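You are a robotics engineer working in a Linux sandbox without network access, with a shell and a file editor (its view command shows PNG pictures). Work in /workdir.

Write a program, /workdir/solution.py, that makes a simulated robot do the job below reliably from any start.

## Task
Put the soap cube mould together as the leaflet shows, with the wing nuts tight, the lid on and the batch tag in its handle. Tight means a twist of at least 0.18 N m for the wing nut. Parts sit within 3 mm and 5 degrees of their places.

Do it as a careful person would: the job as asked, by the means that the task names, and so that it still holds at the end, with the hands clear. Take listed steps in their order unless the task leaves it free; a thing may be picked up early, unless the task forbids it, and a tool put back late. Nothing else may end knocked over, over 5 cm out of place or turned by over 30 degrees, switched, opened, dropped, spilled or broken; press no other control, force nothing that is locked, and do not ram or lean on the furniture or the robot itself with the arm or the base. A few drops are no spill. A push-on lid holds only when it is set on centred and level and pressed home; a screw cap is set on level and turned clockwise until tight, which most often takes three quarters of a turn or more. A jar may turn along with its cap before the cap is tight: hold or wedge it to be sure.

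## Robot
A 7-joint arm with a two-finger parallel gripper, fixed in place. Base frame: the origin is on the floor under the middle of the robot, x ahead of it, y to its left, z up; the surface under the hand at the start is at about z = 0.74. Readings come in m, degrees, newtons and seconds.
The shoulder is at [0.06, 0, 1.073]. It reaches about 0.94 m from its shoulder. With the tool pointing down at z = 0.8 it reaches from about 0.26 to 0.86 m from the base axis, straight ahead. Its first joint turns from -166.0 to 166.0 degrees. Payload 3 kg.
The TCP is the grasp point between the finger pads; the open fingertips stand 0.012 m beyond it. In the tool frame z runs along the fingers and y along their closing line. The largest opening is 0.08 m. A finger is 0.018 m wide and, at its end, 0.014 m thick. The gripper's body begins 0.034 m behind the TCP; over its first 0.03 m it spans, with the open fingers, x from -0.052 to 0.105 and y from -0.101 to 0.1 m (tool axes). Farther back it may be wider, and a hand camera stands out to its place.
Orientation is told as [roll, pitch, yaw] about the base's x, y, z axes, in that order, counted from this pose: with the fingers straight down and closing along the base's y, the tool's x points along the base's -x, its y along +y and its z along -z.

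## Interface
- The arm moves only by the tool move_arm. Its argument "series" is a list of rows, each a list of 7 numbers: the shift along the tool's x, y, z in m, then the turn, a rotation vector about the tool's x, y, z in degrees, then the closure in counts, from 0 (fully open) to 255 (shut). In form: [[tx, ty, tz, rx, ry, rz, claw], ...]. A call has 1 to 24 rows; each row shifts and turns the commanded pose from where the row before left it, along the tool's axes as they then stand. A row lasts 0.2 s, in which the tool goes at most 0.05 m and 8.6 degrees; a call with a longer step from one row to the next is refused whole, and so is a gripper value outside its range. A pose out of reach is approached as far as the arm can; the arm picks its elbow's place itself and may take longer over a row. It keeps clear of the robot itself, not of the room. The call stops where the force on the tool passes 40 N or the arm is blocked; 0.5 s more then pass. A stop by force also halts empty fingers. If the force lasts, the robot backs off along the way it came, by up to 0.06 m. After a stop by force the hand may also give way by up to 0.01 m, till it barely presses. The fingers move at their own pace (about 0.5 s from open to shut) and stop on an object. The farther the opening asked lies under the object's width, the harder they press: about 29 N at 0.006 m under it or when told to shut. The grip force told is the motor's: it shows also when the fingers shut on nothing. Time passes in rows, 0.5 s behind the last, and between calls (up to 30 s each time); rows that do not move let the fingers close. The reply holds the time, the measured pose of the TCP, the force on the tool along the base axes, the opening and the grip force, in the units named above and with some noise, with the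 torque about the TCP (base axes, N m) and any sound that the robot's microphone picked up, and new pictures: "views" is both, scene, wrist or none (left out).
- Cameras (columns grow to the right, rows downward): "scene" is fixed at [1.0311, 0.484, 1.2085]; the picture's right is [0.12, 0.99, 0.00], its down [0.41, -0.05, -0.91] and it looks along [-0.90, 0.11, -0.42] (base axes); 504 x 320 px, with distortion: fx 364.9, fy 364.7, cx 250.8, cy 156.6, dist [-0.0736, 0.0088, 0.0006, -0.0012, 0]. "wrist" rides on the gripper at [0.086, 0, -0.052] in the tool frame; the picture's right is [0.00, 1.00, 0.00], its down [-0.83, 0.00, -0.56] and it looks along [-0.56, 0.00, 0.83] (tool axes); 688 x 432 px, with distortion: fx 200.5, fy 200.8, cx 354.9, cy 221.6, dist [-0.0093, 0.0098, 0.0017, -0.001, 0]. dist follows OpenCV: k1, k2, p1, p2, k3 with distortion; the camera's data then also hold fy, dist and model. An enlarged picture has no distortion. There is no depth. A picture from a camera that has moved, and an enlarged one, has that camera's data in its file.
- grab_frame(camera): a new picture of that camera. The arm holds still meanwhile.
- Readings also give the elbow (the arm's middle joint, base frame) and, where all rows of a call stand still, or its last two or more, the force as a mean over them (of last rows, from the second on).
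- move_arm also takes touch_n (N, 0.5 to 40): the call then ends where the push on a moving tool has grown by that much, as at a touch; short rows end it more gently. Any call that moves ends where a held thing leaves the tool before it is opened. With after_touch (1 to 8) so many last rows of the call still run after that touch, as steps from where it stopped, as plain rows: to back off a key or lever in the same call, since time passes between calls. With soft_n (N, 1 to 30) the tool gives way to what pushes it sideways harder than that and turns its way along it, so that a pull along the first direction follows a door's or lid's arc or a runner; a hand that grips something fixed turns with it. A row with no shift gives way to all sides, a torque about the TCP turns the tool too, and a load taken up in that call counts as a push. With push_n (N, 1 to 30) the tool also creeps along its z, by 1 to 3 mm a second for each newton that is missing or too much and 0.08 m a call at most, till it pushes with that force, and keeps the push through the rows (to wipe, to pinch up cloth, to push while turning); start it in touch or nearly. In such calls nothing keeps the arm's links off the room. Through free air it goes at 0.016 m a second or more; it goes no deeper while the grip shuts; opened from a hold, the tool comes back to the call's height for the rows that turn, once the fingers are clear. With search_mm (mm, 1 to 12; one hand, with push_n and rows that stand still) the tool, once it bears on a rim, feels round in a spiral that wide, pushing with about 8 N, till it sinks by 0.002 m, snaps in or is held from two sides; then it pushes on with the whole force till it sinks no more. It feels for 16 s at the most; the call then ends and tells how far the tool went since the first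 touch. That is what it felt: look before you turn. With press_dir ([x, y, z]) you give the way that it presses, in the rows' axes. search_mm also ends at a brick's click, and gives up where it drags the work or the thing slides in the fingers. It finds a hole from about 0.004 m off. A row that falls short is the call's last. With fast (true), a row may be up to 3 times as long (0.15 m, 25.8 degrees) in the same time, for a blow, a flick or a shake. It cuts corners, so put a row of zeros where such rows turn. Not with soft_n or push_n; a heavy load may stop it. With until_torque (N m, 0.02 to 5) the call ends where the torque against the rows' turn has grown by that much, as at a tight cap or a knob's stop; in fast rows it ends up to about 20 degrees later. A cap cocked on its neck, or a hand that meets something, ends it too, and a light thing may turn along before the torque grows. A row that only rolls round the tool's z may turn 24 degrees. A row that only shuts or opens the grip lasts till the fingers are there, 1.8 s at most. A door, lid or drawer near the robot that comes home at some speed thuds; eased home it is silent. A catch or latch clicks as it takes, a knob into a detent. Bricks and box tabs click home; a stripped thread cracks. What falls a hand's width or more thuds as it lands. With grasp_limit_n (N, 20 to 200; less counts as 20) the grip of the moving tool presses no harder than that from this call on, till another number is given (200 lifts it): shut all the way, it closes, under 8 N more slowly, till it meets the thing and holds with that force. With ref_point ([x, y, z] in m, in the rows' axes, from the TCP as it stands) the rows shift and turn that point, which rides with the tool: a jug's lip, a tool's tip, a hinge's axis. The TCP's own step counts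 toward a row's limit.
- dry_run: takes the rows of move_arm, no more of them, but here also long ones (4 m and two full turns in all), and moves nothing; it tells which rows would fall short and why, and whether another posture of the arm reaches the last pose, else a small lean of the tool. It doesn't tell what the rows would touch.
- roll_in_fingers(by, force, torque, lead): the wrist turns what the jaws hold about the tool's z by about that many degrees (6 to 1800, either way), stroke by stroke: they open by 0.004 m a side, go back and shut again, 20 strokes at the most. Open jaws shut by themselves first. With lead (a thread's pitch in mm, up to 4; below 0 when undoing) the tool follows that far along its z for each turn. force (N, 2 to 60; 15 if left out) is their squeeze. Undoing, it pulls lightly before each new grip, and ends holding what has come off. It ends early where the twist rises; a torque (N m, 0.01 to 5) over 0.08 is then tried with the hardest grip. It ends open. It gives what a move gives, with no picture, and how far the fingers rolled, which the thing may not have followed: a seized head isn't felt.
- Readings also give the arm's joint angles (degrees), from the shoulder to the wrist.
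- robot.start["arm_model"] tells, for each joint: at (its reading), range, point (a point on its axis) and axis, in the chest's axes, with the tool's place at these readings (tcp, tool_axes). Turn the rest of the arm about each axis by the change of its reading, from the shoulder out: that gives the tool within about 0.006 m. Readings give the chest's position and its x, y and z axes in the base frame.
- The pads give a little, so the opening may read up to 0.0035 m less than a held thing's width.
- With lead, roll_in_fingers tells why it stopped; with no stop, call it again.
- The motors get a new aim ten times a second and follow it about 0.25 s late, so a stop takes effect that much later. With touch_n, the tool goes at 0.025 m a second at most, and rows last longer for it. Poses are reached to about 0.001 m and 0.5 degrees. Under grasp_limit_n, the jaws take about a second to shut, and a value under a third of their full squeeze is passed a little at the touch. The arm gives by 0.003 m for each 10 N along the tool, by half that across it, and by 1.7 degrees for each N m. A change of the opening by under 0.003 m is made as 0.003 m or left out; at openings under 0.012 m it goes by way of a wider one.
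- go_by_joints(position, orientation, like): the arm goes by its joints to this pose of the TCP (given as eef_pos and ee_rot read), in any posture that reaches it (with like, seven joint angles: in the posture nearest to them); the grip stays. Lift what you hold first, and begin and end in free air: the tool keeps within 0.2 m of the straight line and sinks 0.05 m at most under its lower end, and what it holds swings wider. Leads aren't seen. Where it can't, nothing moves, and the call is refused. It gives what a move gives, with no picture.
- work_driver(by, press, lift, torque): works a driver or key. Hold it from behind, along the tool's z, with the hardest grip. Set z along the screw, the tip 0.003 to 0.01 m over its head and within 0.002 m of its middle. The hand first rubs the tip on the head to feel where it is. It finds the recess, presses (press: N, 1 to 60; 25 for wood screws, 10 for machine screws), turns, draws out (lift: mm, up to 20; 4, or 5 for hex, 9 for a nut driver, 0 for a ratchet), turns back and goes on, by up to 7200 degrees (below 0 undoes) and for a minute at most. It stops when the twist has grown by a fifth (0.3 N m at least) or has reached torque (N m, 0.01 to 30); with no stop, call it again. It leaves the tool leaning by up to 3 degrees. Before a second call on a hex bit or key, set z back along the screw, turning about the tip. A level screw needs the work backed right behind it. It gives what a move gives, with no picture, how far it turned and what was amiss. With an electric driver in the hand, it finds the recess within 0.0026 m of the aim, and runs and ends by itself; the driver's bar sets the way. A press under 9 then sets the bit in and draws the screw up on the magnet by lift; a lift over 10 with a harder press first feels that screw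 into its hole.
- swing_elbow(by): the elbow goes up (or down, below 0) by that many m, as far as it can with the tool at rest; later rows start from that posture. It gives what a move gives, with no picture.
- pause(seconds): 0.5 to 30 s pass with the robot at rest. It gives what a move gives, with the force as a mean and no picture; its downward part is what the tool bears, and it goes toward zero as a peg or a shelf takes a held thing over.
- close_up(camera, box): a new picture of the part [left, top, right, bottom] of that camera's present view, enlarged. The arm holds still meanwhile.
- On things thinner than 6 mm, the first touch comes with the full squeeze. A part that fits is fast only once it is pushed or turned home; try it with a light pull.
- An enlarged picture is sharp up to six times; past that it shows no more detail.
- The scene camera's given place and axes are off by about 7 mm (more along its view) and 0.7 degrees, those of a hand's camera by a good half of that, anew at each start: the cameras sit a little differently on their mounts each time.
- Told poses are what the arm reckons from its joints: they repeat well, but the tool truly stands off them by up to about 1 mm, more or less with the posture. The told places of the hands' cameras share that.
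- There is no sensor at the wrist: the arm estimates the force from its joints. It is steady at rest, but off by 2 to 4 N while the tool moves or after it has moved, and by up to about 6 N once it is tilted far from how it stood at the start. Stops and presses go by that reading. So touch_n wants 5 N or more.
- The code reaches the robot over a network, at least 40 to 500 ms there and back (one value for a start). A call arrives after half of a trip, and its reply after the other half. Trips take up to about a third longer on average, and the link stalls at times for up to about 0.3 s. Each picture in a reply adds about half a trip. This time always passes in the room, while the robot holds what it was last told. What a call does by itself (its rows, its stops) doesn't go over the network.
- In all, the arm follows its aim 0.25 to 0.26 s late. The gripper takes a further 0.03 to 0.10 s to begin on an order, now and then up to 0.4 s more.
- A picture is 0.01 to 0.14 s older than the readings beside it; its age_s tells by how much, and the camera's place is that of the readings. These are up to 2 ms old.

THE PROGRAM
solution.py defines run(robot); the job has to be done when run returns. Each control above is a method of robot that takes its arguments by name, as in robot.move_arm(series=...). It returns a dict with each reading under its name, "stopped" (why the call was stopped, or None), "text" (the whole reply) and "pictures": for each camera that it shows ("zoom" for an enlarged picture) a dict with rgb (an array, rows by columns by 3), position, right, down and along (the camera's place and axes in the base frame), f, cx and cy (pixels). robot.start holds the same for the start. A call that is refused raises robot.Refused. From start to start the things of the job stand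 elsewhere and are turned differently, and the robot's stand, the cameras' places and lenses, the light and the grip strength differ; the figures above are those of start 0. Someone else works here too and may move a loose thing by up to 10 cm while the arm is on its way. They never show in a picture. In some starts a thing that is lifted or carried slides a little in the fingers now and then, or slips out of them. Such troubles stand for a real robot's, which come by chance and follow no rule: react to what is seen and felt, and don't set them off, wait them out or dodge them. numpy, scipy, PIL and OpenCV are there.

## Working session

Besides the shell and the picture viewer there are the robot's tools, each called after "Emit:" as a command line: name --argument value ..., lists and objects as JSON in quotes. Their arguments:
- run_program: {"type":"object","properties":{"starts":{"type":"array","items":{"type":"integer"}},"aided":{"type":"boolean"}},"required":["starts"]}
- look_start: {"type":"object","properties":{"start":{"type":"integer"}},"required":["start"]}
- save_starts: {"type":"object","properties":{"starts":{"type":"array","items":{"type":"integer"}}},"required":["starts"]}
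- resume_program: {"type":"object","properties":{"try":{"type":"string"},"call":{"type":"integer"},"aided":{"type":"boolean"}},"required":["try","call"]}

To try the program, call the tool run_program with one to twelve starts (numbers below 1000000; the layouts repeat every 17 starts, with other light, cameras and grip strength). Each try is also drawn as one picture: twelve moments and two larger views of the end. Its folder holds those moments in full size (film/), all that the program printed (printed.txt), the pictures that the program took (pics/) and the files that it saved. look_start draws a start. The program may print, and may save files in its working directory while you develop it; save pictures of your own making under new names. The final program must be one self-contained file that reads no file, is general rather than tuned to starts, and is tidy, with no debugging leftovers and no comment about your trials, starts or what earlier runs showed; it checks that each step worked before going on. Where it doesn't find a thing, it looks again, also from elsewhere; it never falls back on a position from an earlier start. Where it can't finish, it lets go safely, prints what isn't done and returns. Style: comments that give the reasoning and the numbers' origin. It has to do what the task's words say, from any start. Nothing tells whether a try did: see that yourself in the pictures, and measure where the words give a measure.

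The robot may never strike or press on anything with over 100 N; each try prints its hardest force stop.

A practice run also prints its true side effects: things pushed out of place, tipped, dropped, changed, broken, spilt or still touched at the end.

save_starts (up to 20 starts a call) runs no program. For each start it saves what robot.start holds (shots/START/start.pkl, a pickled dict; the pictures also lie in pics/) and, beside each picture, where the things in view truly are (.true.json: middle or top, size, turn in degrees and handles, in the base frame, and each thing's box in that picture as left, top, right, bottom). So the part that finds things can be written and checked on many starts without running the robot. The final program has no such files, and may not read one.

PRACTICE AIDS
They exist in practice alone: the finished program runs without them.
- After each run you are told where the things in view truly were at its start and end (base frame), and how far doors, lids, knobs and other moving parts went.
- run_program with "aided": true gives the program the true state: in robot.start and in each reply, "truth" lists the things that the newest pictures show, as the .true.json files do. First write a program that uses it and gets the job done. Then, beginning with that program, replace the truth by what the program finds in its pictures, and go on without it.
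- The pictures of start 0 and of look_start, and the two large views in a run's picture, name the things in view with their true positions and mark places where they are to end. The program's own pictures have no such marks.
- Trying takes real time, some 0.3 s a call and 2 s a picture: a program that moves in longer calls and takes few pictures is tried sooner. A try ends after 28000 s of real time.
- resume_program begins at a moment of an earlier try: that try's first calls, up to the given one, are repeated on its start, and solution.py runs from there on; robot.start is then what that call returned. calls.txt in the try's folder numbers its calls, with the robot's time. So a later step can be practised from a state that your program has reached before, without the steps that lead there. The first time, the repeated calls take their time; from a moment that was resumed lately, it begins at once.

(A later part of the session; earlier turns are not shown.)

```bash
cd /workdir && cat src/d_arm.py
```

```text
# ---------------------------------------------------------------------------------------- the arm

class Trouble(Exception):
    """A step that didn't work."""


def tool_pose(position, yaw):
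    """The tool pointing straight down; its hand camera then looks along `yaw`."""
    return standing(position, yaw) @ DOWN


def tool_yaw(tool):
    return yaw_of(tool @ DOWN)


class Arm:
    """Motion in the base frame, and the cameras' pictures as views."""
    ROW_SHIFT, ROW_TURN = 0.045, 8.0  # a little under what a row may do
    WIDEST = 0.08
    FELL_SHORT = 'a row fell short'
    # From the arm's model: shoulder to wrist at full stretch, wrist to the last axis, and along that to the TCP.
    STRETCH, WRIST_OFFSET, HAND_LENGTH = 0.7194, 0.088, 0.207
    EASY_SPARE = 0.15  # the spare reach about midway between the robot's body and full stretch
    # A held wall hangs 50 mm under the TCP and a move by joints may sink 50 mm; the studs are 97 mm high.
    TRAVEL_HEIGHT = TABLE + 0.21
    # The mast on the robot's stand, and a way for the hand that keeps 25 mm off it: behind it, then over the shoulder.
    MAST = (-0.17, 0.175)
    ROUND_MAST = ((-0.28, 0.33, 1.1), (-0.28, 0.2, 1.12), (-0.28, 0.1, 1.2), (-0.23, 0.01, 1.25), (-0.12, 0.01, 1.25),
                  (0, 0.08, 1.25), (0.1, 0.3, 1.2))

    def __init__(self, robot):
        self.robot, self.claw, self.load = robot, 0, None
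        self.barred = []  # poses to which the arm found no way
        self._read(robot.start)
        self.aim = self.tool  # the commanded pose, from which the rows count
        self.model = {name: np.array(entry) for name, entry in robot.start['arm_model'].items()
                      if name in ('at', 'range', 'point', 'axis', 'tcp', 'tool_axes')}
        self.chest = pose(robot.start['chest position'], np.array(robot.start['chest axes']).T)
        self.shoulder = apply(self.chest, self.model['point'][0])
        self.wrist_range = self.model['range'][6]
        self.lenses = robot.start['pictures']
        self.told_mount = inv(self.tool) @ told_camera(self.lenses['wrist'])
        # The hand camera in the tool's frame and the scene camera in the base frame; both are calibrated later.
        self.mount, self.room_camera = self.told_mount, told_camera(self.lenses['scene'])

    def _read(self, reply):
        self.tool = pose(reply['eef_pos'], Rotation.from_euler('xyz', reply['ee_rot'], degrees=True).as_matrix()) @ DOWN
        self.force, self.torque = np.array(reply['wrist_force']), np.array(reply['wrist_torque'])
        self.opening, self.joints = reply['gripper_width'], np.array(reply['joint angles'])
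        self.reply = reply
        stopped = reply['stopped'] or (self.FELL_SHORT if 'out of reach' in reply['text'] else None)
        if stopped:
            dbg('   stopped:', stopped[:70], self.force, self.torque, self.opening * 1e3)
            self.aim = self.tool
        return stopped

    def call(self, control, **arguments):
        try:
            return getattr(self.robot, control)(**arguments)
        except self.robot.Refused as refusal:
            raise Trouble(f'{control} was refused: {refusal}') from None

    # What the arm can reach

    def spare_reach(self, tool):
        """How far the arm is from its full stretch; below zero the pose is out of reach."""
        to_last_joint = tool[:3, 3] - self.HAND_LENGTH * tool[:3, 2] - self.shoulder
        along = to_last_joint @ tool[:3, 2]
        across = np.sqrt(to_last_joint @ to_last_joint - along ** 2)
        return self.STRETCH - np.hypot(along, across - self.WRIST_OFFSET)

    def bearing(self, point):
        return heading(point - self.shoulder)

    def wrist_angle(self, tool):
        """The last joint's angle with the elbow straight up, within the turn that centres on its range."""
        middle = np.mean(self.wrist_range)
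        return middle + wrap(self.bearing(tool[:3, 3]) - tool_yaw(tool) - middle)

    def wrist_room(self, tool):
        """Degrees that the last joint has left to its nearer stop."""
        angle = self.wrist_angle(tool)
        return min(angle - self.wrist_range[0], self.wrist_range[1] - angle)

    def tool_at(self, joints):
        model, chain = self.model, self.chest
        turns = Rotation.from_rotvec(unit(model['axis']) * (joints - model['at'])[:, None], degrees=True).as_matrix()
        for point, rotation in zip(model['point'], turns):
            chain = chain @ pose(point - rotation @ point, rotation)
        return chain @ pose(model['tcp'], model['tool_axes'].T)

    def posture(self, tool):
        """Joint angles with the elbow up that suit a pose; None if there are none.

        Under a tool that leans far the joints keep 15 degrees off their stops, and neither the elbow nor the
        forearm is turned over: between such postures the arm often has no way.
        """
        usual = np.array([self.bearing(tool[:3, 3]), 25, 0, 105, 0, 50, self.wrist_angle(tool)])
        if tilt_of(tool @ DOWN) < 28:
            return usual if self.wrist_room(tool) > 6 else None
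        low, high = (self.model['range'] + (15, -15)).T
        high[1] += 13  # at full stretch the upper arm comes down close to its stop
        low[[2, 4]], high[[2, 4]] = (-10, -75), (10, 75)
        if abs(tool[2, 1]) > 0.95:
            # Only at the table's edge does the tool lie on its side, with the forearm a quarter turned.
            usual, high[4] = np.array([usual[0] - 20, 67, 8, 87, 106, 74, -67]), 120

        def misfits(joints):
            return to_step(inv(tool) @ self.tool_at(joints)) / np.repeat((MM, 0.2), 3)

        result = least_squares(misfits, np.clip(usual, low + 1, high - 1), bounds=(low, high), max_nfev=30)
        return result.x if np.abs(result.fun).max() < 1 else None

    def reaches(self, tool):
        """The arm stops 0.6 mm short of full stretch, and a closer look can move a part by 2 mm."""
        barred = any(np.linalg.norm((tool - other)[:2, 3]) < 0.06 and abs(wrap(tool_yaw(tool) - tool_yaw(other))) < 60
                     for other in self.barred)
        return not barred and self.spare_reach(tool) > 2.5 * MM and self.posture(tool) is not None

    def within_reach(self, tool):
        """The pose, drawn in towards the shoulder as far as that is needed."""
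        inward = turn('z', self.bearing(tool[:3, 3]))[:3, 0] * -MM
        while self.spare_reach(tool) < 2 * MM:
            tool = shift(*inward) @ tool
        return tool

    def overhead(self, tool):
        """The pose at the height for travel, which is more if the hand's 0.2 m of width hang down."""
        return self.within_reach(raised(tool, max(0.0, self.TRAVEL_HEIGHT + 0.1 * abs(tool[2, 1]) - tool[2, 3])))

    # Motion

    def unhook(self):
        """The arm can begin with the mast in the hollow of its forearm, 90 mm from the wrist. No move by joints
        leads out of that. The way round is slow and ends at a touch, as the room may be close behind the stand."""
        hollow = apply(self.chest, self.model['point'][4] - 0.09 * self.model['axis'][4])
        if np.linalg.norm(hollow[:2] - self.MAST) < 0.085:
            if self.move(*(tool_pose(point, 0) for point in self.ROUND_MAST), speed=0.1, touch_n=15):
                raise Trouble('the arm did not get round its mast')

    def fly(self, target, like):
        """A move through free air, by the joints.

        The mast on the robot's stand can be in the way of the usual posture; then any will do. Where none
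        does, later plans keep off that pose.
        """
        orientation = Rotation.from_matrix((target @ DOWN)[:3, :3]).as_euler('xyz', degrees=True)
        for posture in ({'like': [float(angle) for angle in like]}, {}):
            with contextlib.suppress(Trouble):
                reply = self.call('go_by_joints', position=target[:3, 3].tolist(), orientation=orientation.tolist(), **posture)
                self.aim = target
                return self._read(reply)
        self.barred.append(target)
        raise Trouble('the arm found no way to a pose')

    def rows(self, steps, **options):
        """Runs steps that count in the tool's own frame. Returns why the arm stopped, if it did."""
        for first in range(0, len(steps), 24):
            batch = steps[first:first + 24]
            reply = self.call('move_arm', series=[[*map(float, step), self.claw] for step in batch], **options)
            for step in batch:
                self.aim = self.aim @ from_step(step)
            stopped = self._read(reply)
            if stopped:
                return stopped
        return None

    def follow(self, path, rest=0, **options):
        """One row for each pose. Rows of rest at the end let the arm settle from 0.7 mm to 0.3 mm."""
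        steps = [to_step(inv(a) @ b) for a, b in zip([self.aim, *path], path)]
        return self.rows(steps + [np.zeros(6)] * rest, **options)

    def move(self, *targets, speed=0.15, **options):
        """Straight moves from one target to the next."""
        path = [self.aim]
        for target in targets:
            start, whole = path[-1], to_step(inv(path[-1]) @ target)
            count = int(max(1, np.ceil(np.linalg.norm(whole[:3]) / min(self.ROW_SHIFT, 0.2 * speed)),
                            np.ceil(np.linalg.norm(whole[3:]) / self.ROW_TURN)))
            path += [start @ from_step(whole * (k + 1) / count) for k in range(count)]
        return self.follow(path[1:], **options)

    def roll(self, degrees, pace=23.5, rest=0, **options):
        """Turns about the tool's own axis, clockwise from above, by `pace` degrees a row at the most."""
        count = int(np.ceil(abs(degrees) / pace))
        return self.rows([np.r_[np.zeros(5), degrees / count]] * count + [np.zeros(6)] * rest, **options)

    def rise(self):
        above = self.overhead(self.aim)
        return self.move(above) if above[2, 3] > self.aim[2, 3] + 0.005 else None

    def travel(self, target, then=None):
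        """Up, across and down to a pose in free air, in a posture that suits the pose that is to follow."""
        like = self.posture(target if then is None else then)
        if like is None:
            raise Trouble('the wrist has no room for a pose')
        stopped = self.rise() or self.fly(self.overhead(target), like) or self.move(target, rest=1)
        if stopped == self.FELL_SHORT:
            self.barred.append(target)
        if stopped:
            raise Trouble(f'the arm was stopped on its way: {stopped}')

    def jaws(self, opening, **options):
        self.claw = int(np.clip(round(255 * (1 - opening / self.WIDEST)), 0, 255))
        self.rows([np.zeros(6)], **options)

    def grip(self, opening, gently=False):
        """Shuts the jaws, and keeps in mind where the load came from and how wide they were."""
        self.jaws(0, grasp_limit_n=20 if gently else 200)
        self.load = self.aim, opening

    def release(self):
        _, opening = self.load
        self.load = None
        self.jaws(opening)

    def holds(self, width, slack=0.0):
        """The pads give, so the opening may read 3.5 mm under the width."""
        return max(width - 3.5 * MM - slack, 0.5 * MM) < self.opening < width + 2 * MM + slack

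    # Pictures

    def _picture(self, name, camera, points):
        """A picture, enlarged as far as it still shows these points (six times at the most)."""
        whole = View(self.lenses[name], camera)
        pixels = np.clip(whole.project(points), 0, whole.extent)
        low, high = pixels.min(axis=0), pixels.max(axis=0)
        half = whole.extent / 2 * np.clip(np.max((high - low + 12) / whole.extent), 1 / 6, 1)
        middle = np.clip((low + high) / 2, half, whole.extent - half)
        return self.call('close_up', camera=name, box=np.r_[middle - half, middle + half].tolist())['pictures']['zoom']

    def look(self, points):
        picture = self._picture('wrist', self.tool @ self.mount, points)
        tool = told_camera(picture) @ inv(self.told_mount)
        return View(picture, tool @ self.mount, tool, self.opening)

    def look_from_room(self, points):
        return View(self._picture('scene', self.room_camera, points), self.room_camera, self.tool, self.opening)

    def viewpoint(self, point, yaw, away, lean=0.0, slant=20.0):
        """The tool's pose from which the hand camera sees a point `slant` degrees ahead of straight down."""
        tool = turn('z', yaw) @ turn('y', lean) @ DOWN
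        sight = (turn('z', yaw) @ turn('y', -slant))[:3, :3] @ (0, 0, -away)
        return self.within_reach(shift(*(point - sight - tool[:3, :3] @ self.mount[:3, 3])) @ tool)
```

```bash
cd /workdir && cat src/c_vision.py
```

```text
# --------------------------------------------------------------------------- pictures and edge fits

def told_camera(picture):
    axes = np.array([picture['right'], picture['down'], picture['along']]).T
    return pose(picture['position'], Rotation.from_matrix(axes).as_matrix())


class View:
    """A picture with its camera's pose, the tool's pose at the time, and the hand's bulk in it."""

    def __init__(self, picture, camera, tool=None, opening=0.0):
        self.rgb = np.asarray(picture['rgb'], np.float32)
        self.focal = np.array([picture['f'], picture.get('fy', picture['f'])])
        self.centre = np.array([picture['cx'], picture['cy']])
        self.dist = picture.get('dist')
        self.extent = np.array(self.rgb.shape[1::-1])
        self.camera, self.tool = camera, tool
        self.hand = np.zeros((0, Shape.FACES, 4))
        if tool is not None:
            # 1 mm oversize, so that no edge of the hand is taken for a part's.
            solids = Part(draw_hand(round(opening / MM)), tool).solids() - (0, 0, 0, MM)
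            self.hand = solids[(solids @ camera[:, 3]).max(axis=1) > 0]

    @property
    def eye(self):
        return self.camera[:3, 3]

    def project(self, points):
        local = (np.asarray(points) - self.eye) @ self.camera[:3, :3]
        # What lies behind the camera is thrown far out of the picture.
        xy = np.where(local[..., 2:] > 0.005, local[..., :2] / np.maximum(local[..., 2:], 0.005), 9.0)
        if self.dist is not None:
            k1, k2, p1, p2 = self.dist[:4]
            x, y = xy[..., 0], xy[..., 1]
            r = np.minimum(x * x + y * y, 2.0 * np.sum((self.extent / 2 / self.focal) ** 2))
            gain = 1 + k1 * r + k2 * r * r
            xy = np.stack([x * gain + 2 * p1 * x * y + p2 * (r + 2 * x * x),
                           y * gain + 2 * p2 * x * y + p1 * (r + 2 * y * y)], -1)
        return xy * self.focal + self.centre

    def ground(self, pixels, level):
        """The points at this height that the pixels show (in a picture without distortion)."""
        flat = (pixels - self.centre) / self.focal
        rays = np.concatenate([flat, np.ones_like(flat[..., :1])], axis=-1) @ self.camera[:3, :3].T
        return self.eye + rays * ((level - self.eye[2]) / np.minimum(rays[..., 2], -0.1))[..., None]

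    def per_mm(self, point):
        return self.focal[0] * MM / np.linalg.norm(point - self.eye)

    def edge_chart(self, per_mm, blur):
        """The direction of the colour step at each pixel, doubled, so that it is the same from dark to light as from
        light to dark. A clear step counts as 1 however strong it is; then all is blurred by so many mm."""
        down, across = np.gradient(cv2.GaussianBlur(self.rgb, None, 0.3 * per_mm), axis=(0, 1))
        doubled = np.sum((across + 1j * down) ** 2, axis=-1) * (per_mm / (np.linalg.norm(self.rgb, axis=-1) + 40)) ** 2
        return ndimage.gaussian_filter(doubled / (np.abs(doubled) + 0.08 ** 2), blur * per_mm).astype(np.complex64)

    def inside(self, pixels, margin=2):
        return np.all((pixels > margin) & (pixels < self.extent - 1 - margin), axis=-1)

    def sample(self, pixels):
        """Colours at a two-dimensional array of pixels."""
        return cv2.remap(self.rgb, pixels.astype(np.float32), None, cv2.INTER_LINEAR, borderMode=cv2.BORDER_REPLICATE)

    def shows(self, pixels):
        """Which pixels lie in the picture and not on the hand, which is looked for at every fourth one."""
        grid = np.stack(np.meshgrid(*(np.arange(0, size + 4, 4) for size in self.extent)), axis=-1)
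        rays = np.dstack([(grid - self.centre) / self.focal, np.ones(grid.shape[:2])])
        on_hand = self.hidden(apply(self.camera, rays.reshape(-1, 3)), self.hand).reshape(grid.shape[:2])
        column, row = np.moveaxis(np.rint(np.clip(pixels, 0, self.extent) / 4).astype(int), -1, 0)
        return self.inside(pixels) & ~ndimage.binary_dilation(on_hand)[row, column]

    def hidden(self, points, solids):
        """Which points have one of the solids between them and the camera."""
        if not len(solids):
            return np.zeros(len(points), bool)
        start = (solids[..., :3] @ self.eye + solids[..., 3]).astype(np.float32)
        rate = ((points - self.eye) @ solids[..., :3].reshape(-1, 3).T).astype(np.float32).reshape(-1, *start.shape)
        crossing = -start / np.where(np.abs(rate) < 1e-9, np.float32(1e-9), rate)
        enter = np.where(rate <= -1e-9, crossing, 0).max(axis=2)
        leave = np.where(rate > -1e-9, crossing, 1).min(axis=2)
        return (np.maximum(enter, 0) < np.minimum(leave, 1)).any(axis=1)


class Edges:
    """The visible edge pieces of some parts in one view, and the colour steps found across each."""
    STEP = 0.5      # px between the samples of a profile
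    FAINT = 0.012   # colour change per px, as a part of the brightness, that is just told from grain

    def __init__(self, view, parts, others, reach):
        self.view = view
        points, reaches, owners, crosswise = [], [], [], []
        for index, part in enumerate(parts):
            middles, halves = part.shape.edges(apply(inv(part.place), view.eye))
            points.append(apply(part.place, middles))
            reaches.append(halves @ part.place[:3, :3].T)
            owners.append(np.full(len(middles), index))
            crosswise.append(np.abs(unit(halves)[:, 0]) < 0.7)
        points, reaches, owners, crosswise = (np.concatenate(each) for each in (points, reaches, owners, crosswise))
        pixels = view.project(points)
        along = view.project(points + reaches) - pixels
        keep = view.inside(pixels, 4) & (np.linalg.norm(along, axis=1) > 0.25)
        solids = np.concatenate([view.hand, *(part.solids() for part in [*parts, *others])])
        keep[keep] = ~view.hidden(points[keep], solids)
        self.points, self.pixels, self.owners, along = points[keep], pixels[keep], owners[keep], along[keep]
        self.normals, self.crosswise = unit(along[:, ::-1] * (1, -1)), crosswise[keep]
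        self.pixel_size = np.linalg.norm(self.points - view.eye, axis=1) / view.focal[0]
        if keep.any():
            self._find_steps(along, min(60, 3 + reach / self.pixel_size.min()))

    def _find_steps(self, along, span):
        count = int(span / self.STEP) + 4
        self.offsets = np.arange(-count, count + 1) * self.STEP
        across = self.pixels[:, None] + self.offsets[:, None] * self.normals[:, None]
        profile = np.mean([self.view.sample(across + part * along[:, None]) for part in np.linspace(-1, 1, 5)], axis=0)
        slope = np.linalg.norm(ndimage.gaussian_filter1d(profile, 1.4, axis=1, order=1), axis=2) / self.STEP
        contrast = slope / (np.linalg.norm(profile, axis=2) + 40)
        before, after = np.roll(slope, 1, axis=1), np.roll(slope, -1, axis=1)
        peak = (slope > before) & (slope >= after) & (contrast > 0.5 * self.FAINT) & self.view.inside(across)
        peak[:, [0, -1]] = False
        # A parabola through three samples places each step to about a twentieth of a pixel.
        self.steps = self.offsets + 0.5 * self.STEP * (before - after) / np.minimum(before - 2 * slope + after, -1e-6)
        self.strength = np.where(peak, contrast ** 2 / (contrast ** 2 + (2 * self.FAINT) ** 2), 0)

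    def jacobian(self, pivot):
        """How many px each piece moves across itself for a step (m, degrees) made in the pivot's frame."""
        local = apply(inv(pivot), self.points)
        moves = [np.tile(axis, (len(local), 1)) for axis in np.eye(3)]
        moves += [np.cross(axis, local) * np.pi / 180 for axis in np.eye(3)]
        tiny = 1e-5
        return np.stack([np.sum((self.view.project(self.points + tiny * move @ pivot[:3, :3].T) - self.pixels)
                                * self.normals, axis=1) / tiny for move in moves], axis=1)

    def votes(self, steps, jacobian, blur):
        """For each step, the sum of the strengths found where it would move the pieces."""
        moving = np.any(jacobian, axis=1)
        width = np.maximum(0.7, blur / self.pixel_size[moving, None]) / self.STEP
        strength, table = self.strength[moving], self.strength[moving]
        for k in range(1, min(int(2.5 * width.max(initial=0)) + 1, len(self.offsets))):
            weight = np.exp(-0.5 * (k / width) ** 2)
            table[:, k:] = np.maximum(table[:, k:], weight * strength[:, :-k])
            table[:, :-k] = np.maximum(table[:, :-k], weight * strength[:, k:])
        moved = steps @ jacobian[moving].T.astype(np.float32)
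        index = np.clip(np.rint((moved - self.offsets[0]) / self.STEP).astype(np.int32), 0, len(self.offsets) - 1)
        return table[np.arange(len(table)), index].sum(axis=-1)

    def match(self, moved, width):
        """The best step near each expected move: its distance from there (px) and its weight."""
        gaps = self.steps - moved[:, None]
        weights = self.strength * np.exp(-0.5 * np.minimum(gaps / np.reshape(width, (-1, 1)), 20) ** 2)
        rows, best = np.arange(len(moved)), weights.argmax(axis=1)
        return np.where(weights[rows, best] > 0, gaps[rows, best], 0), weights[rows, best]


class Freedom:
    """A way in which some parts may be off together, in all views or in just one.

    `spread` is how far (m, degrees, along and about the pivot's axes) they may be expected to be off;
    a zero holds that direction. `search` is how far to try every pose first, which keeps a row of like
    edges from catching the fit.
    """

    def __init__(self, parts, spread, search=None, pivot=None, view=None):
        self.parts, self.view, self.search = parts, view, search
        self.pivot = parts[0].place if pivot is None else pivot
        self.spread = np.maximum(spread, 1e-7)
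        self.step = np.zeros(6)

    @property
    def motion(self):
        return self.pivot @ from_step(self.step) @ inv(self.pivot)

    def moves(self, part, view):
        return part in self.parts and self.view in (None, view)


class Fit:
    """Moves parts by their freedoms until their edges lie on the colour steps in the views.

    The freedoms are searched in their order; `others` only hide edges.
    """

    def __init__(self, views, freedoms, others=()):
        self.views, self.freedoms, self.others = views, freedoms, others
        self.parts = list(dict.fromkeys(part for freedom in freedoms for part in freedom.parts))
        self.owners, self.weights, self.crosswise = np.zeros(0, int), np.zeros(0), np.zeros(0, bool)
        for freedom in freedoms:
            if freedom.search is not None:
                self._search(freedom)
        for slack in (0.8 * MM, 0.25 * MM):
            self._settle(slack)

    def place_of(self, part, view=None):
        place = part.place
        for freedom in reversed(self.freedoms):
            if freedom.moves(part, view):
                place = freedom.motion @ place
        return place

    def found(self, parts):
        """How many visible edge pieces of these parts were found, and how many there are."""
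        mine = np.isin(self.owners, [self.parts.index(part) for part in parts])
        return self.weights[mine].sum(), mine.sum()

    def support_of(self, parts):
        """The share of their visible edges that was found, 0 to 1; a handful of edges proves nothing."""
        found, count = self.found(parts)
        return found / max(count, 20)

    def merit_of(self, parts):
        """For choosing between poses: an edge that isn't found counts against one, or the one that shows most would win."""
        found, count = self.found(parts)
        return found - 0.36 * count

    @property
    def place(self):
        return self.place_of(self.parts[0])

    @property
    def support(self):
        return self.support_of(self.parts)

    @property
    def cross_support(self):
        """The support of the edges across a part. Its long edges fit as well when it is shifted along them."""
        return self.weights[self.crosswise].sum() / max(self.crosswise.sum(), 4)

    def _edges(self, reach, freedoms):
        """For each view: the edges, and how they move with these freedoms."""
        for view in self.views:
            edges = Edges(view, [Part(part.shape, self.place_of(part, view)) for part in self.parts], self.others, reach)
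            if len(edges.points):
                moved = (np.array([freedom.moves(part, view) for part in self.parts]) for freedom in freedoms)
                yield edges, np.hstack([edges.jacobian(freedom.motion @ freedom.pivot) * mask[edges.owners, None]
                                        for freedom, mask in zip(freedoms, moved)])

    def _search(self, freedom):
        arm = max(np.linalg.norm(part.shape.size[:2]) / 2 for part in freedom.parts) * np.pi / 180
        lengths = np.array(freedom.search) * (1, 1, 1, arm, arm, arm)
        # A grid of some 4000 poses, evenly spaced in what they move the edges by.
        pitch = max(0.3 * MM, (np.prod(2 * lengths[lengths > 0]) / 4000) ** (1 / np.count_nonzero(lengths)))
        axes = [np.linspace(-far, far, 2 * int(np.ceil(length / pitch)) + 1) for far, length in zip(freedom.search, lengths)]
        grid = np.stack(np.meshgrid(*axes), -1).reshape(-1, 6).astype(np.float32)
        votes = -0.5 * np.sum((grid / freedom.spread) ** 2, axis=1)
        for edges, jacobian in self._edges(np.linalg.norm(lengths), [freedom]):
            votes += edges.votes(grid, jacobian, 0.6 * pitch)
        freedom.step = grid[np.argmax(votes)].astype(float)

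    def _settle(self, slack):
        found = list(self._edges(3 * slack, self.freedoms))
        if not found:
            return
        steps = np.concatenate([freedom.step for freedom in self.freedoms])
        prior = np.diag(np.concatenate([freedom.spread for freedom in self.freedoms]) ** -2.0)
        change = np.zeros_like(steps)
        for narrowing in (1.5, 1.0, 1.0, 0.8, 0.7, 0.7):
            normal, pull = prior.copy(), -prior @ (steps + change)
            for edges, jacobian in found:
                gaps, weights = edges.match(jacobian @ change, narrowing * np.hypot(0.8, slack / edges.pixel_size))
                # A step is placed to 0.4 px and drawn to 0.1 mm; neighbours share their errors, hence the 4.
                weights = weights / (4 * (0.4 ** 2 + (0.1 * MM / edges.pixel_size) ** 2))
                normal += (jacobian.T * weights) @ jacobian
                pull += (jacobian.T * weights) @ gaps
            change += np.linalg.solve(normal, pull)
        for freedom, step, doubt in zip(self.freedoms, change.reshape(-1, 6), np.diag(np.linalg.inv(normal)).reshape(-1, 6)):
            freedom.step, freedom.doubt = to_step(from_step(freedom.step) @ from_step(step)), np.sqrt(doubt)
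        self.owners = np.concatenate([edges.owners for edges, _ in found])
        self.crosswise = np.concatenate([edges.crosswise for edges, _ in found])
        self.weights = np.concatenate([edges.match(jacobian @ change, np.hypot(1.0, 0.4 * MM / edges.pixel_size))[1]
                                       for edges, jacobian in found])


def fit_part(part, views, spread, search=None, others=()):
    return Fit(views, [Freedom([part], spread, search)], others)


def calibrate(views, base, mount):
    """The hand camera's true pose on the tool and the base's pose, from views of the base."""
    sightings = []
    for view in views:
        fit = fit_part(Part(BASE, base), [view], (0.01, 0.01, 0.01, 1, 1, 2), (0.01, 0.01, 0.008, 0, 0, 1.5))
        fit = fit_part(Part(BASE, fit.place), [view], (0.005, 0.005, 0.005, 1, 1, 1), (0.002, 0.002, 0, 0.6, 0.6, 0))
        if fit.support > 0.5:
            sightings.append((view.tool, inv(view.camera) @ fit.place))
    if len(sightings) < 4:
        raise Trouble('the base was not seen well enough')

    def misfits(steps):
        # The arm stands about 0.5 mm and 0.1 degree off its told pose; the camera 4 mm and 0.4 degree off its own.
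        place, camera = base @ from_step(steps[:6]), mount @ from_step(steps[6:])
        offsets = [to_step(inv(tool) @ place @ inv(seen) @ inv(camera)) for tool, seen in sightings]
        return np.r_[np.ravel(offsets / np.repeat((0.5 * MM, 0.1), 3)), steps[6:] / np.repeat((4 * MM, 0.4), 3)]

    result = least_squares(misfits, np.zeros(12), x_scale=np.tile(np.repeat((MM, 0.1), 3), 2), loss='soft_l1')
    dbg('  mount', mmdeg(result.x[6:]), 'base', (base @ from_step(result.x[:6]))[:3, 3] * 1e3, 'tilt', tilt_of(base @ from_step(result.x[:6])), 'rms', np.std(result.fun), np.abs(result.fun).max())
    return base @ from_step(result.x[:6]), mount @ from_step(result.x[6:])
```

```bash
cd /workdir && cat src/e_find.py; cat dev/x_inject.py dev/x_coll.py
```

```text
# ------------------------------------------------------------------------------ finding the things

# The colours of faces that point up, against the white of the base's liner, as the logarithms of
# red / green, blue / green and green. Light and shade change the first two by about 0.04 only.
TONES = {BASE: (0.42, -0.29, -0.73), LONG_WALL: (0.1, -0.19, -0.06), SHORT_WALL: (0.1, -0.19, -0.06),
         LONG_DIVIDER: (0, 0, 0), SHORT_DIVIDER: (-0.36, 0.34, -0.5), BAR: (0.19, -0.08, -1.0),
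         LID: (0.44, -0.27, -0.9), TAG: (0.1, -0.6, -0.04)}
# The height of each part's top face, and a line along it that has the part's colour: (half length, y), all in mm.
TOP_FACES = {BASE: (0, 100, 75), LONG_WALL: (50, 110, 0), SHORT_WALL: (50, 60, 0), LONG_DIVIDER: (44, 100, 0),
             SHORT_DIVIDER: (44, 60, 0), BAR: (10, 55, 0), LID: (LID_HEIGHT, 42, 6), TAG: (50, 34, 0)}


def likeness(colours, tone, white, tolerance, shade=0.5):
    """How like a tone each colour is, 0 to 1."""
    red, green, blue = np.moveaxis(np.log((np.array(colours) + 2) / white), -1, 0)
    misfit = ((red - green - tone[0]) ** 2 + (blue - green - tone[1]) ** 2) / tolerance ** 2 + ((green - tone[2]) / shade) ** 2
    return np.exp(-0.5 * misfit)


class LevelMap:
    """Views laid onto one level plane. What lies in that plane falls on the same spot in all of them."""
    PITCH = 2 * MM

    def __init__(self, views, frame, half_size):
        if not views:
            raise Trouble('the arm got to no place to look from')
        self.corner = frame @ shift(*np.negative(half_size))
        x, y = np.meshgrid(*(np.arange(-half, half, self.PITCH) for half in half_size))
        self.points = apply(frame, np.stack([x, y, 0 * x], axis=-1))
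        self.colours, weights, edges = [], [], []
        for view in views:
            pixels = view.project(self.points)
            colours = view.sample(pixels)
            # The sixth power leaves each spot to the two or three views that are nearest to it.
            weights.append(view.shows(pixels) / np.sum((self.points - view.eye) ** 2, axis=-1) ** 3)
            # An edge is kept as its doubled direction, which is the same for dark to light and light to dark.
            down, across = np.gradient(colours, axis=(0, 1))
            doubled = np.sum((across + 1j * down) ** 2, axis=-1) / (np.linalg.norm(colours, axis=-1) + 40) ** 2
            edges.append(doubled / (np.abs(doubled) + 0.04 ** 2))
            self.colours.append(colours)
        self.weights = np.array(weights) / (np.sum(weights, axis=0) + 1e-9)
        self.edges = np.sum(self.weights * edges, axis=0)

    def likeness(self, tone, white, tolerance=0.1):
        return np.sum(self.weights * likeness(self.colours, tone, white, tolerance), axis=0).astype(np.float32)

    def largest_patch(self, chart):
        patches, _ = ndimage.label(ndimage.uniform_filter(chart, 5) > 0.4)
        if not patches.any():
            raise Trouble('the table was not seen')
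        return self.points[patches == 1 + np.argmax(np.bincount(patches.ravel())[1:])]

    def outside(self, chart):
        """How far each spot lies outside the outline of the largest patch of a colour."""
        outline = ConvexHull(self.largest_patch(chart)[:, :2]).equations
        return np.max(self.points[..., :2] @ outline[:, :2].T + outline[:, 2], axis=-1)

    def mean_over(self, chart, points, values):
        """For each spot: the mean of the chart at these points around it, each times its value."""
        cells = np.rint(points[:, 1::-1] / self.PITCH).astype(int)
        half = np.abs(cells).max(axis=0)
        kernel = np.zeros(2 * half + 1, np.float32)
        np.add.at(kernel, tuple((cells + half).T), values / len(cells))
        return cv2.filter2D(chart, -1, kernel, borderType=cv2.BORDER_CONSTANT)

    def guesses(self, shape, white, tolerance=0.1):
        """Places for a part whose top face lies in this plane, the likeliest first."""
        level, half_length, y = np.array(TOP_FACES[shape]) * MM
        on_top = (np.abs(shape.points[:, 2] - level) < MM) & (shape.reaches[:, 2] == 0)
        outline, along = shape.points[on_top], shape.reaches[on_top]
        # An edge's colour step lies across it, hence the minus.
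        facing = -np.cos(2 * np.arctan2(along[:, 1], along[:, 0]))
        inside = np.array(list(itertools.product(np.linspace(-half_length, half_length, 15), (-y, y), [0])))
        alike = self.likeness(TONES[shape], white, tolerance)
        # The ends of the face move by 3 mm from one yaw to the next.
        yaws = np.linspace(0, 180, 2 * int(np.pi / 2 * np.abs(outline[:, 0]).max() / (3 * MM)), endpoint=False)
        best, best_yaw = np.zeros(alike.shape), np.zeros(alike.shape)
        for yaw in yaws:
            edges = np.real(self.edges * np.exp(-2j * np.radians(yaw))).astype(np.float32)
            score = (self.mean_over(edges, apply(turn('z', yaw), outline), facing)
                     * self.mean_over(alike, apply(turn('z', yaw), inside), 1.0))
            best_yaw[score > best] = yaw
            best = np.maximum(best, score)
        while best.max() > 0.04:
            spot = np.unravel_index(np.argmax(best), best.shape)
            place = standing(self.points[spot] - (0, 0, level), yaw_of(self.corner) + best_yaw[spot])
            yield place
            best[np.all(np.abs(apply(inv(place), self.points)[..., :2]) < (half_length / 2, 0.012), axis=-1)] = 0


def nearest_views(views, place, count):
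    showing = [view for view in views if view.inside(view.project(place[:3, 3]))]
    return sorted(showing, key=lambda view: np.linalg.norm(view.eye - place[:3, 3]))[:count]


def fit_standing(part, views, others):
    """Fits a part that stands on the table. A wall's grooves tell which way round it is; a plate leans in its rack."""
    spread = (0.005, 0.005, 0.7 * MM, 3 if part.shape in RACKS else 0.2, 0.3, 1.5)
    ways = BOTH_WAYS if part.shape in (LONG_WALL, SHORT_WALL) else BOTH_WAYS[:1]
    others = [*others, Part(RACK_SCREEN, part.place)] if part.shape in RACKS else others
    fits = (fit_part(Part(part.shape, part.place @ way), views, spread, (0.009, 0.009, 0, 0, 0, 2), others) for way in ways)
    return max(fits, key=lambda fit: fit.support)


def find_parts(shape, views, floor, half_size, white, known):
    """The parts of a shape that stand on this floor (a pose) and in no known part, the clearest first."""
    chart, known = LevelMap(views, raised(floor, TOP_FACES[shape][0] * MM), half_size), list(known)
    for place in itertools.islice(chart.guesses(shape, white), 10):
        if Part(shape, place).gap_to(known) > -MM:
            fit = fit_standing(Part(shape, place), nearest_views(views, place, 2), known)
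            if fit.support > 0.6:
                known.append(Part(shape, upright(fit.place)))
                yield known[-1]


MAT_THICKNESS, REST_HEIGHT, RACK_HEIGHT = 9 * MM, 8 * MM, 12 * MM
STEEL, MAT, TABLE_TOP = (0, 0, -0.5), (-0.24, -0.04, -0.8), (0.18, -0.28, -0.4)
NUT_MIDDLE = shift(z=9 * MM)
NUT_HULL = NUT.points[ConvexHull(NUT.points).vertices]


def find_mat_and_table(views, floor, half_size, white):
    """The mat, which lies in this floor (a pose), and the table, from its front edge at the mat's right-hand end."""
    chart = LevelMap(views, floor, half_size)
    patch = apply(inv(floor), chart.largest_patch(chart.likeness(MAT, white, 0.07)))
    yaw = min(np.arange(-15, 15, 0.2), key=lambda yaw: np.prod(np.ptp(apply(turn('z', -yaw), patch)[:, :2], axis=0)))
    frame, patch = floor @ standing((0, 0, -MAT_THICKNESS), yaw), apply(turn('z', -yaw), patch)
    low, high = patch.min(axis=0), patch.max(axis=0)
    mat = Part(draw_plain('mat', np.r_[(high - low)[:2], MAT_THICKNESS] / MM, 25), frame @ shift(*(low + high)[:2] / 2))
    # The mat lies about 40 mm from the edge.
    table = Part(TABLE_SLAB, frame @ shift(high[0], low[1] - 0.04))
    edge = Freedom([table], (0, 0.03, 0, 0, 0, 2), (0, 0.035, 0, 0, 0, 3), table.place @ shift(0.1))
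    fit = Fit(nearest_views(views, edge.pivot, 1), [edge])
    dbg('  mat', low[:2] * 1e3, high[:2] * 1e3, yaw, 'table edge', mmdeg(edge.step)[[1, 5]], fit.support)
    return mat, Part(TABLE_SLAB, fit.place)


class Ground:
    """What a round of views shows of the table: its heights, the bare spots of the mat, and where nuts may be."""

    def __init__(self, views, floor, half_size, white, known):
        chart = LevelMap(views, floor, half_size)
        mat, table = (chart.likeness(tone, white, 0.07) for tone in (MAT, TABLE_TOP))
        ground = np.maximum(mat, table)
        # What isn't the colour of the ground there is taken for a rack, except along the blurred rims.
        off_table, off_mat = chart.outside(ground), chart.outside(mat)
        covered = (ndimage.median_filter(np.where(off_mat < -0.008, mat, ground), 5) < 0.3) & (off_table < -0.008)
        heights = np.select([off_table > 0.003, covered, off_mat > 0.003], [-1, RACK_HEIGHT, -MAT_THICKNESS])
        self.chart, self.heights = chart, ndimage.maximum_filter(heights, 7)
        # A bare spot has 20 mm of mat all round; its room is how far the nearest higher thing is.
        bare, room = (ndimage.distance_transform_edt(level)[::8, ::8] * chart.PITCH for level in (self.heights == 0, self.heights <= 0))
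        self.bare, self.room = chart.points[::8, ::8][bare > 0.02], room[bare > 0.02]
        # A nut is a small grey patch with mat or table all round it, rather than part of a large thing.
        ring = np.array([turn('z', angle)[:3, 0] * 0.026 for angle in range(0, 360, 10)])
        score = ndimage.gaussian_filter(chart.likeness(STEEL, white, 0.07), 5 * MM / chart.PITCH)
        score *= chart.mean_over(ground, ring, 1.0) ** 2 * np.where(ndimage.grey_opening(heights, 30) > 0, 0.3, 1)
        self.spots = []
        while score.max() > 0.06:
            spot = chart.points[np.unravel_index(np.argmax(score), score.shape)]
            hidden = any(view.hidden(spot[None], np.concatenate([view.hand, *map(Part.solids, known)]))
                         for view in nearest_views(views, pose(spot), 1))
            if not hidden and not any(part.stands_over(spot, 0.004) for part in known):
                self.spots.append(spot)
            score[np.linalg.norm(chart.points - spot, axis=-1) < 0.018] = 0

    def headroom(self, points):
        """How far the points stay over the ground, at the least."""
        cells = np.rint(apply(inv(self.chart.corner), points)[:, 1::-1] / self.chart.PITCH).astype(int)
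        return np.min(points[:, 2] - self.chart.corner[2, 3] - self.heights[tuple(np.clip(cells, 0, np.subtract(self.heights.shape, 1)).T)])


def nut_turns(pitch):
    """All the ways that a nut may lie, about `pitch` degrees apart."""
    for tilt in np.linspace(0, 180, round(180 / pitch) + 1):
        for side in np.linspace(0, 360, max(1, round(360 / pitch * np.sin(np.radians(tilt)))), endpoint=False):
            for spin in np.arange(0, 180, pitch):
                yield turn('z', side) @ turn('y', tilt) @ turn('z', spin)


def fit_nut(views, spot, levels, others):
    """A nut near this spot, however it lies, with its lowest point at one of these levels.

    Every way of lying gets votes from the edges in the views; the best few are then fitted.
    """
    slides = np.array(list(itertools.product(*[np.linspace(-0.012, 0.012, 15)] * 2, np.array(levels) - levels[0])))
    charts = [(view, view.edge_chart(view.per_mm(spot), 0.5), np.rint(view.project(spot + slides) - view.project(spot)).astype(int))
              for view in views]
    ranked = []
    for way in nut_turns(13):
        place = shift(*(spot - apply(way, NUT_MIDDLE[:3, 3]))) @ way
        place = raised(place, levels[0] - apply(place, NUT_HULL)[:, 2].min())
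        votes = np.zeros(len(slides))
        for view, edges, offsets in charts:
            middles, halves = NUT.edges(apply(inv(place), view.eye))
            pixels = view.project(apply(place, middles))
            along = (view.project(apply(place, middles + halves)) - pixels) @ (1, 1j)
            seen = ~view.hidden(apply(place, middles), Part(NUT, place).solids())
            column, row = np.clip(np.rint(pixels[seen]).astype(int) + offsets[:, None], 0, view.extent - 1).T
            # A piece that finds no edge counts against the way, or the one with the most pieces would win.
            votes += np.real(-np.conj(along[seen] ** 2) / np.abs(along[seen] ** 2 + 1e-9) @ edges[row, column]) - 0.2 * seen.sum()
        ranked.append((votes.max(), shift(*slides[np.argmax(votes)]) @ place))
    ranked.sort(key=lambda entry: -entry[0])
    fits = [refit_nut(place, views, others) for _, place in ranked[:12]]
    return max(fits, key=lambda fit: fit.merit_of(fit.parts))


def refit_nut(place, views, others):
    for _ in range(2):
        fit = Fit(views, [Freedom([Part(NUT, place)], (0.002, 0.002, 0.002, 8, 8, 8), pivot=place @ NUT_MIDDLE)], others)
        place = fit.place
    return fit
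def drop_on_way(arm,target,f,speed=.2):
    arm.rise(); a=arm.aim; b=arm.overhead(target); d=b[:3,3]-a[:3,3]
    dy=np.clip(wrap(tool_yaw(b)-tool_yaw(a)),-arm.wrist_room(a)+10,arm.wrist_room(a)-10)
    P=lambda u: arm.within_reach(shift(*(a[:3,3]+u*d))@turn('z',u*dy)@pose(rotation=a[:3,:3]))
    n=int(max(3,np.linalg.norm(d)/(.2*speed),abs(dy)/7)); path=[P((k+1)/n) for k in range(n)]
    steps=[to_step(inv(p)@q) for p,q in zip([a,*path],path)][:24]; k=int(f*len(steps))
    op=int(round(255*(1-(arm.opening+.02)/.08)))
    r=arm.call('move_arm',series=[[*map(float,s),arm.claw if i<k else op] for i,s in enumerate(steps)])
    arm.claw=op; arm._read(r); arm.aim=arm.tool; arm.load=None; dbg('INJECTED DROP',round(f,2))

TRIES=4
def run(robot):
    arm=Arm(robot); bench=Bench(arm); todo=[*WALLS_AND_DIVIDERS,*BARS,*LID_AND_TAG]
    rng=np.random.default_rng(int(abs(arm.tool[0,3])*1e4)+SEED)
    pending=[rng.choice([s for s in todo if s.shape is sh]) for sh in KINDS]
    _ins=Builder.insert
    def ins(self,seat,way,in_hand):
        if seat in pending:
            pending.remove(seat); load=arm.load
            drop_on_way(arm,bench.base@seat.place@way@inv(in_hand),rng.uniform(.05,.9)); arm.jaws(0); arm.load=load; raise Trouble('injected')
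        return _ins(self,seat,way,in_hand)
    Builder.insert=ins
    arm.unhook(); bench.find_base(); bench.calibrate(); bench.first_survey()
    while todo and pending:
        n=max(todo.index(s) for s in pending)+1; part=todo[:n]
        try: work(arm,bench,part)
        except Trouble as e:
            print('GAVE UP',part[0].shape.name,e); let_go(arm); s=part.pop(0); KIT[s.shape]-=1
            if s in pending: pending.remove(s)
            if s.shape in (LONG_WALL,SHORT_WALL,LID): break
        todo[:n]=part
    let_go(arm)
def drop_rising(arm,h):
    a=arm.aim; n=max(1,int(round(h/.03))); path=[arm.within_reach(raised(a,.03*(k+1))) for k in range(min(n+1,6))]
    steps=[to_step(inv(p)@q) for p,q in zip([a,*path],path)]
    op=int(round(255*(1-(arm.opening+.012)/.08)))
    r=arm.call('move_arm',series=[[*map(float,s),arm.claw if i<n-1 else op] for i,s in enumerate(steps)])
    arm.claw=op; arm._read(r); arm.aim=arm.tool; arm.load=None; dbg('INJECTED DROP',n)
def run(robot):
    arm=Arm(robot); bench=Bench(arm); B=Builder(arm,bench); seats=[*WALLS_AND_DIVIDERS,*LID_AND_TAG]
    rng=np.random.default_rng(int(abs(arm.tool[0,3])*1e4)); out=[]
    arm.unhook(); bench.find_base(); bench.calibrate(); bench.first_survey(); dbg(save_state(arm,bench,seats))
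    def pl(part):
        seat=next(s for s in seats if s.shape is part.shape)
        return plan(arm,part,HOLDS[part.shape],bench.base@seat.place,seat.ways,seat.entry,bench.obstacles())
    def near(sh):
        p=min((p for p in bench.loose if p.shape is sh and not p.fallen),key=lambda p:distance(p.place,bench.base)); bench.loose.remove(p); return p
    def drop(sh):
        part=near(sh)
        for _ in range(3):
            P=pl(part)
            if not P: break
            spot=part.middle(); B.take(part,P[0]); drop_rising(arm,rng.uniform(.02,.16))
            part,sup=bench.measure(sh,spot)
            out.append(dict(name=sh.name,place=part.place,fallen=part.fallen,support=sup,call=len(_REC.log)-1,loose=[(p.shape.name,p.place,p.fallen) for p in bench.loose])); _pk.dump(out,open('coll.pkl','wb'))
            if sup<.6: return
        bench.loose.append(part)
    def away(sh,x):
        part=near(sh); P=pl(part); B.take(part,P[0]); arm.travel(arm.within_reach(bench.base@shift(x,0,.004)@turn('z',90*(sh is not LONG_DIVIDER))@P[1]@P[0].tool)); arm.jaws(.06); arm.load=None; arm.rise()
    k=int(rng.integers(2))
    jobs=[(away,SHORT_WALL,-.09),(drop,SHORT_WALL) if k else (away,SHORT_WALL,-.05),(drop,LONG_DIVIDER),(drop,LONG_DIVIDER),(drop,SHORT_DIVIDER),(away,SHORT_DIVIDER,0),(drop,SHORT_DIVIDER),(drop,TAG)]
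    if rng.random()<.5: jobs[2]=(away,LONG_DIVIDER,0)
    if rng.random()<.5: jobs[4]=(away,SHORT_DIVIDER,.06)
    for f,*a in jobs:
        try: f(*a)
        except Exception as e: print(repr(e)[:80]); let_go(arm)
```

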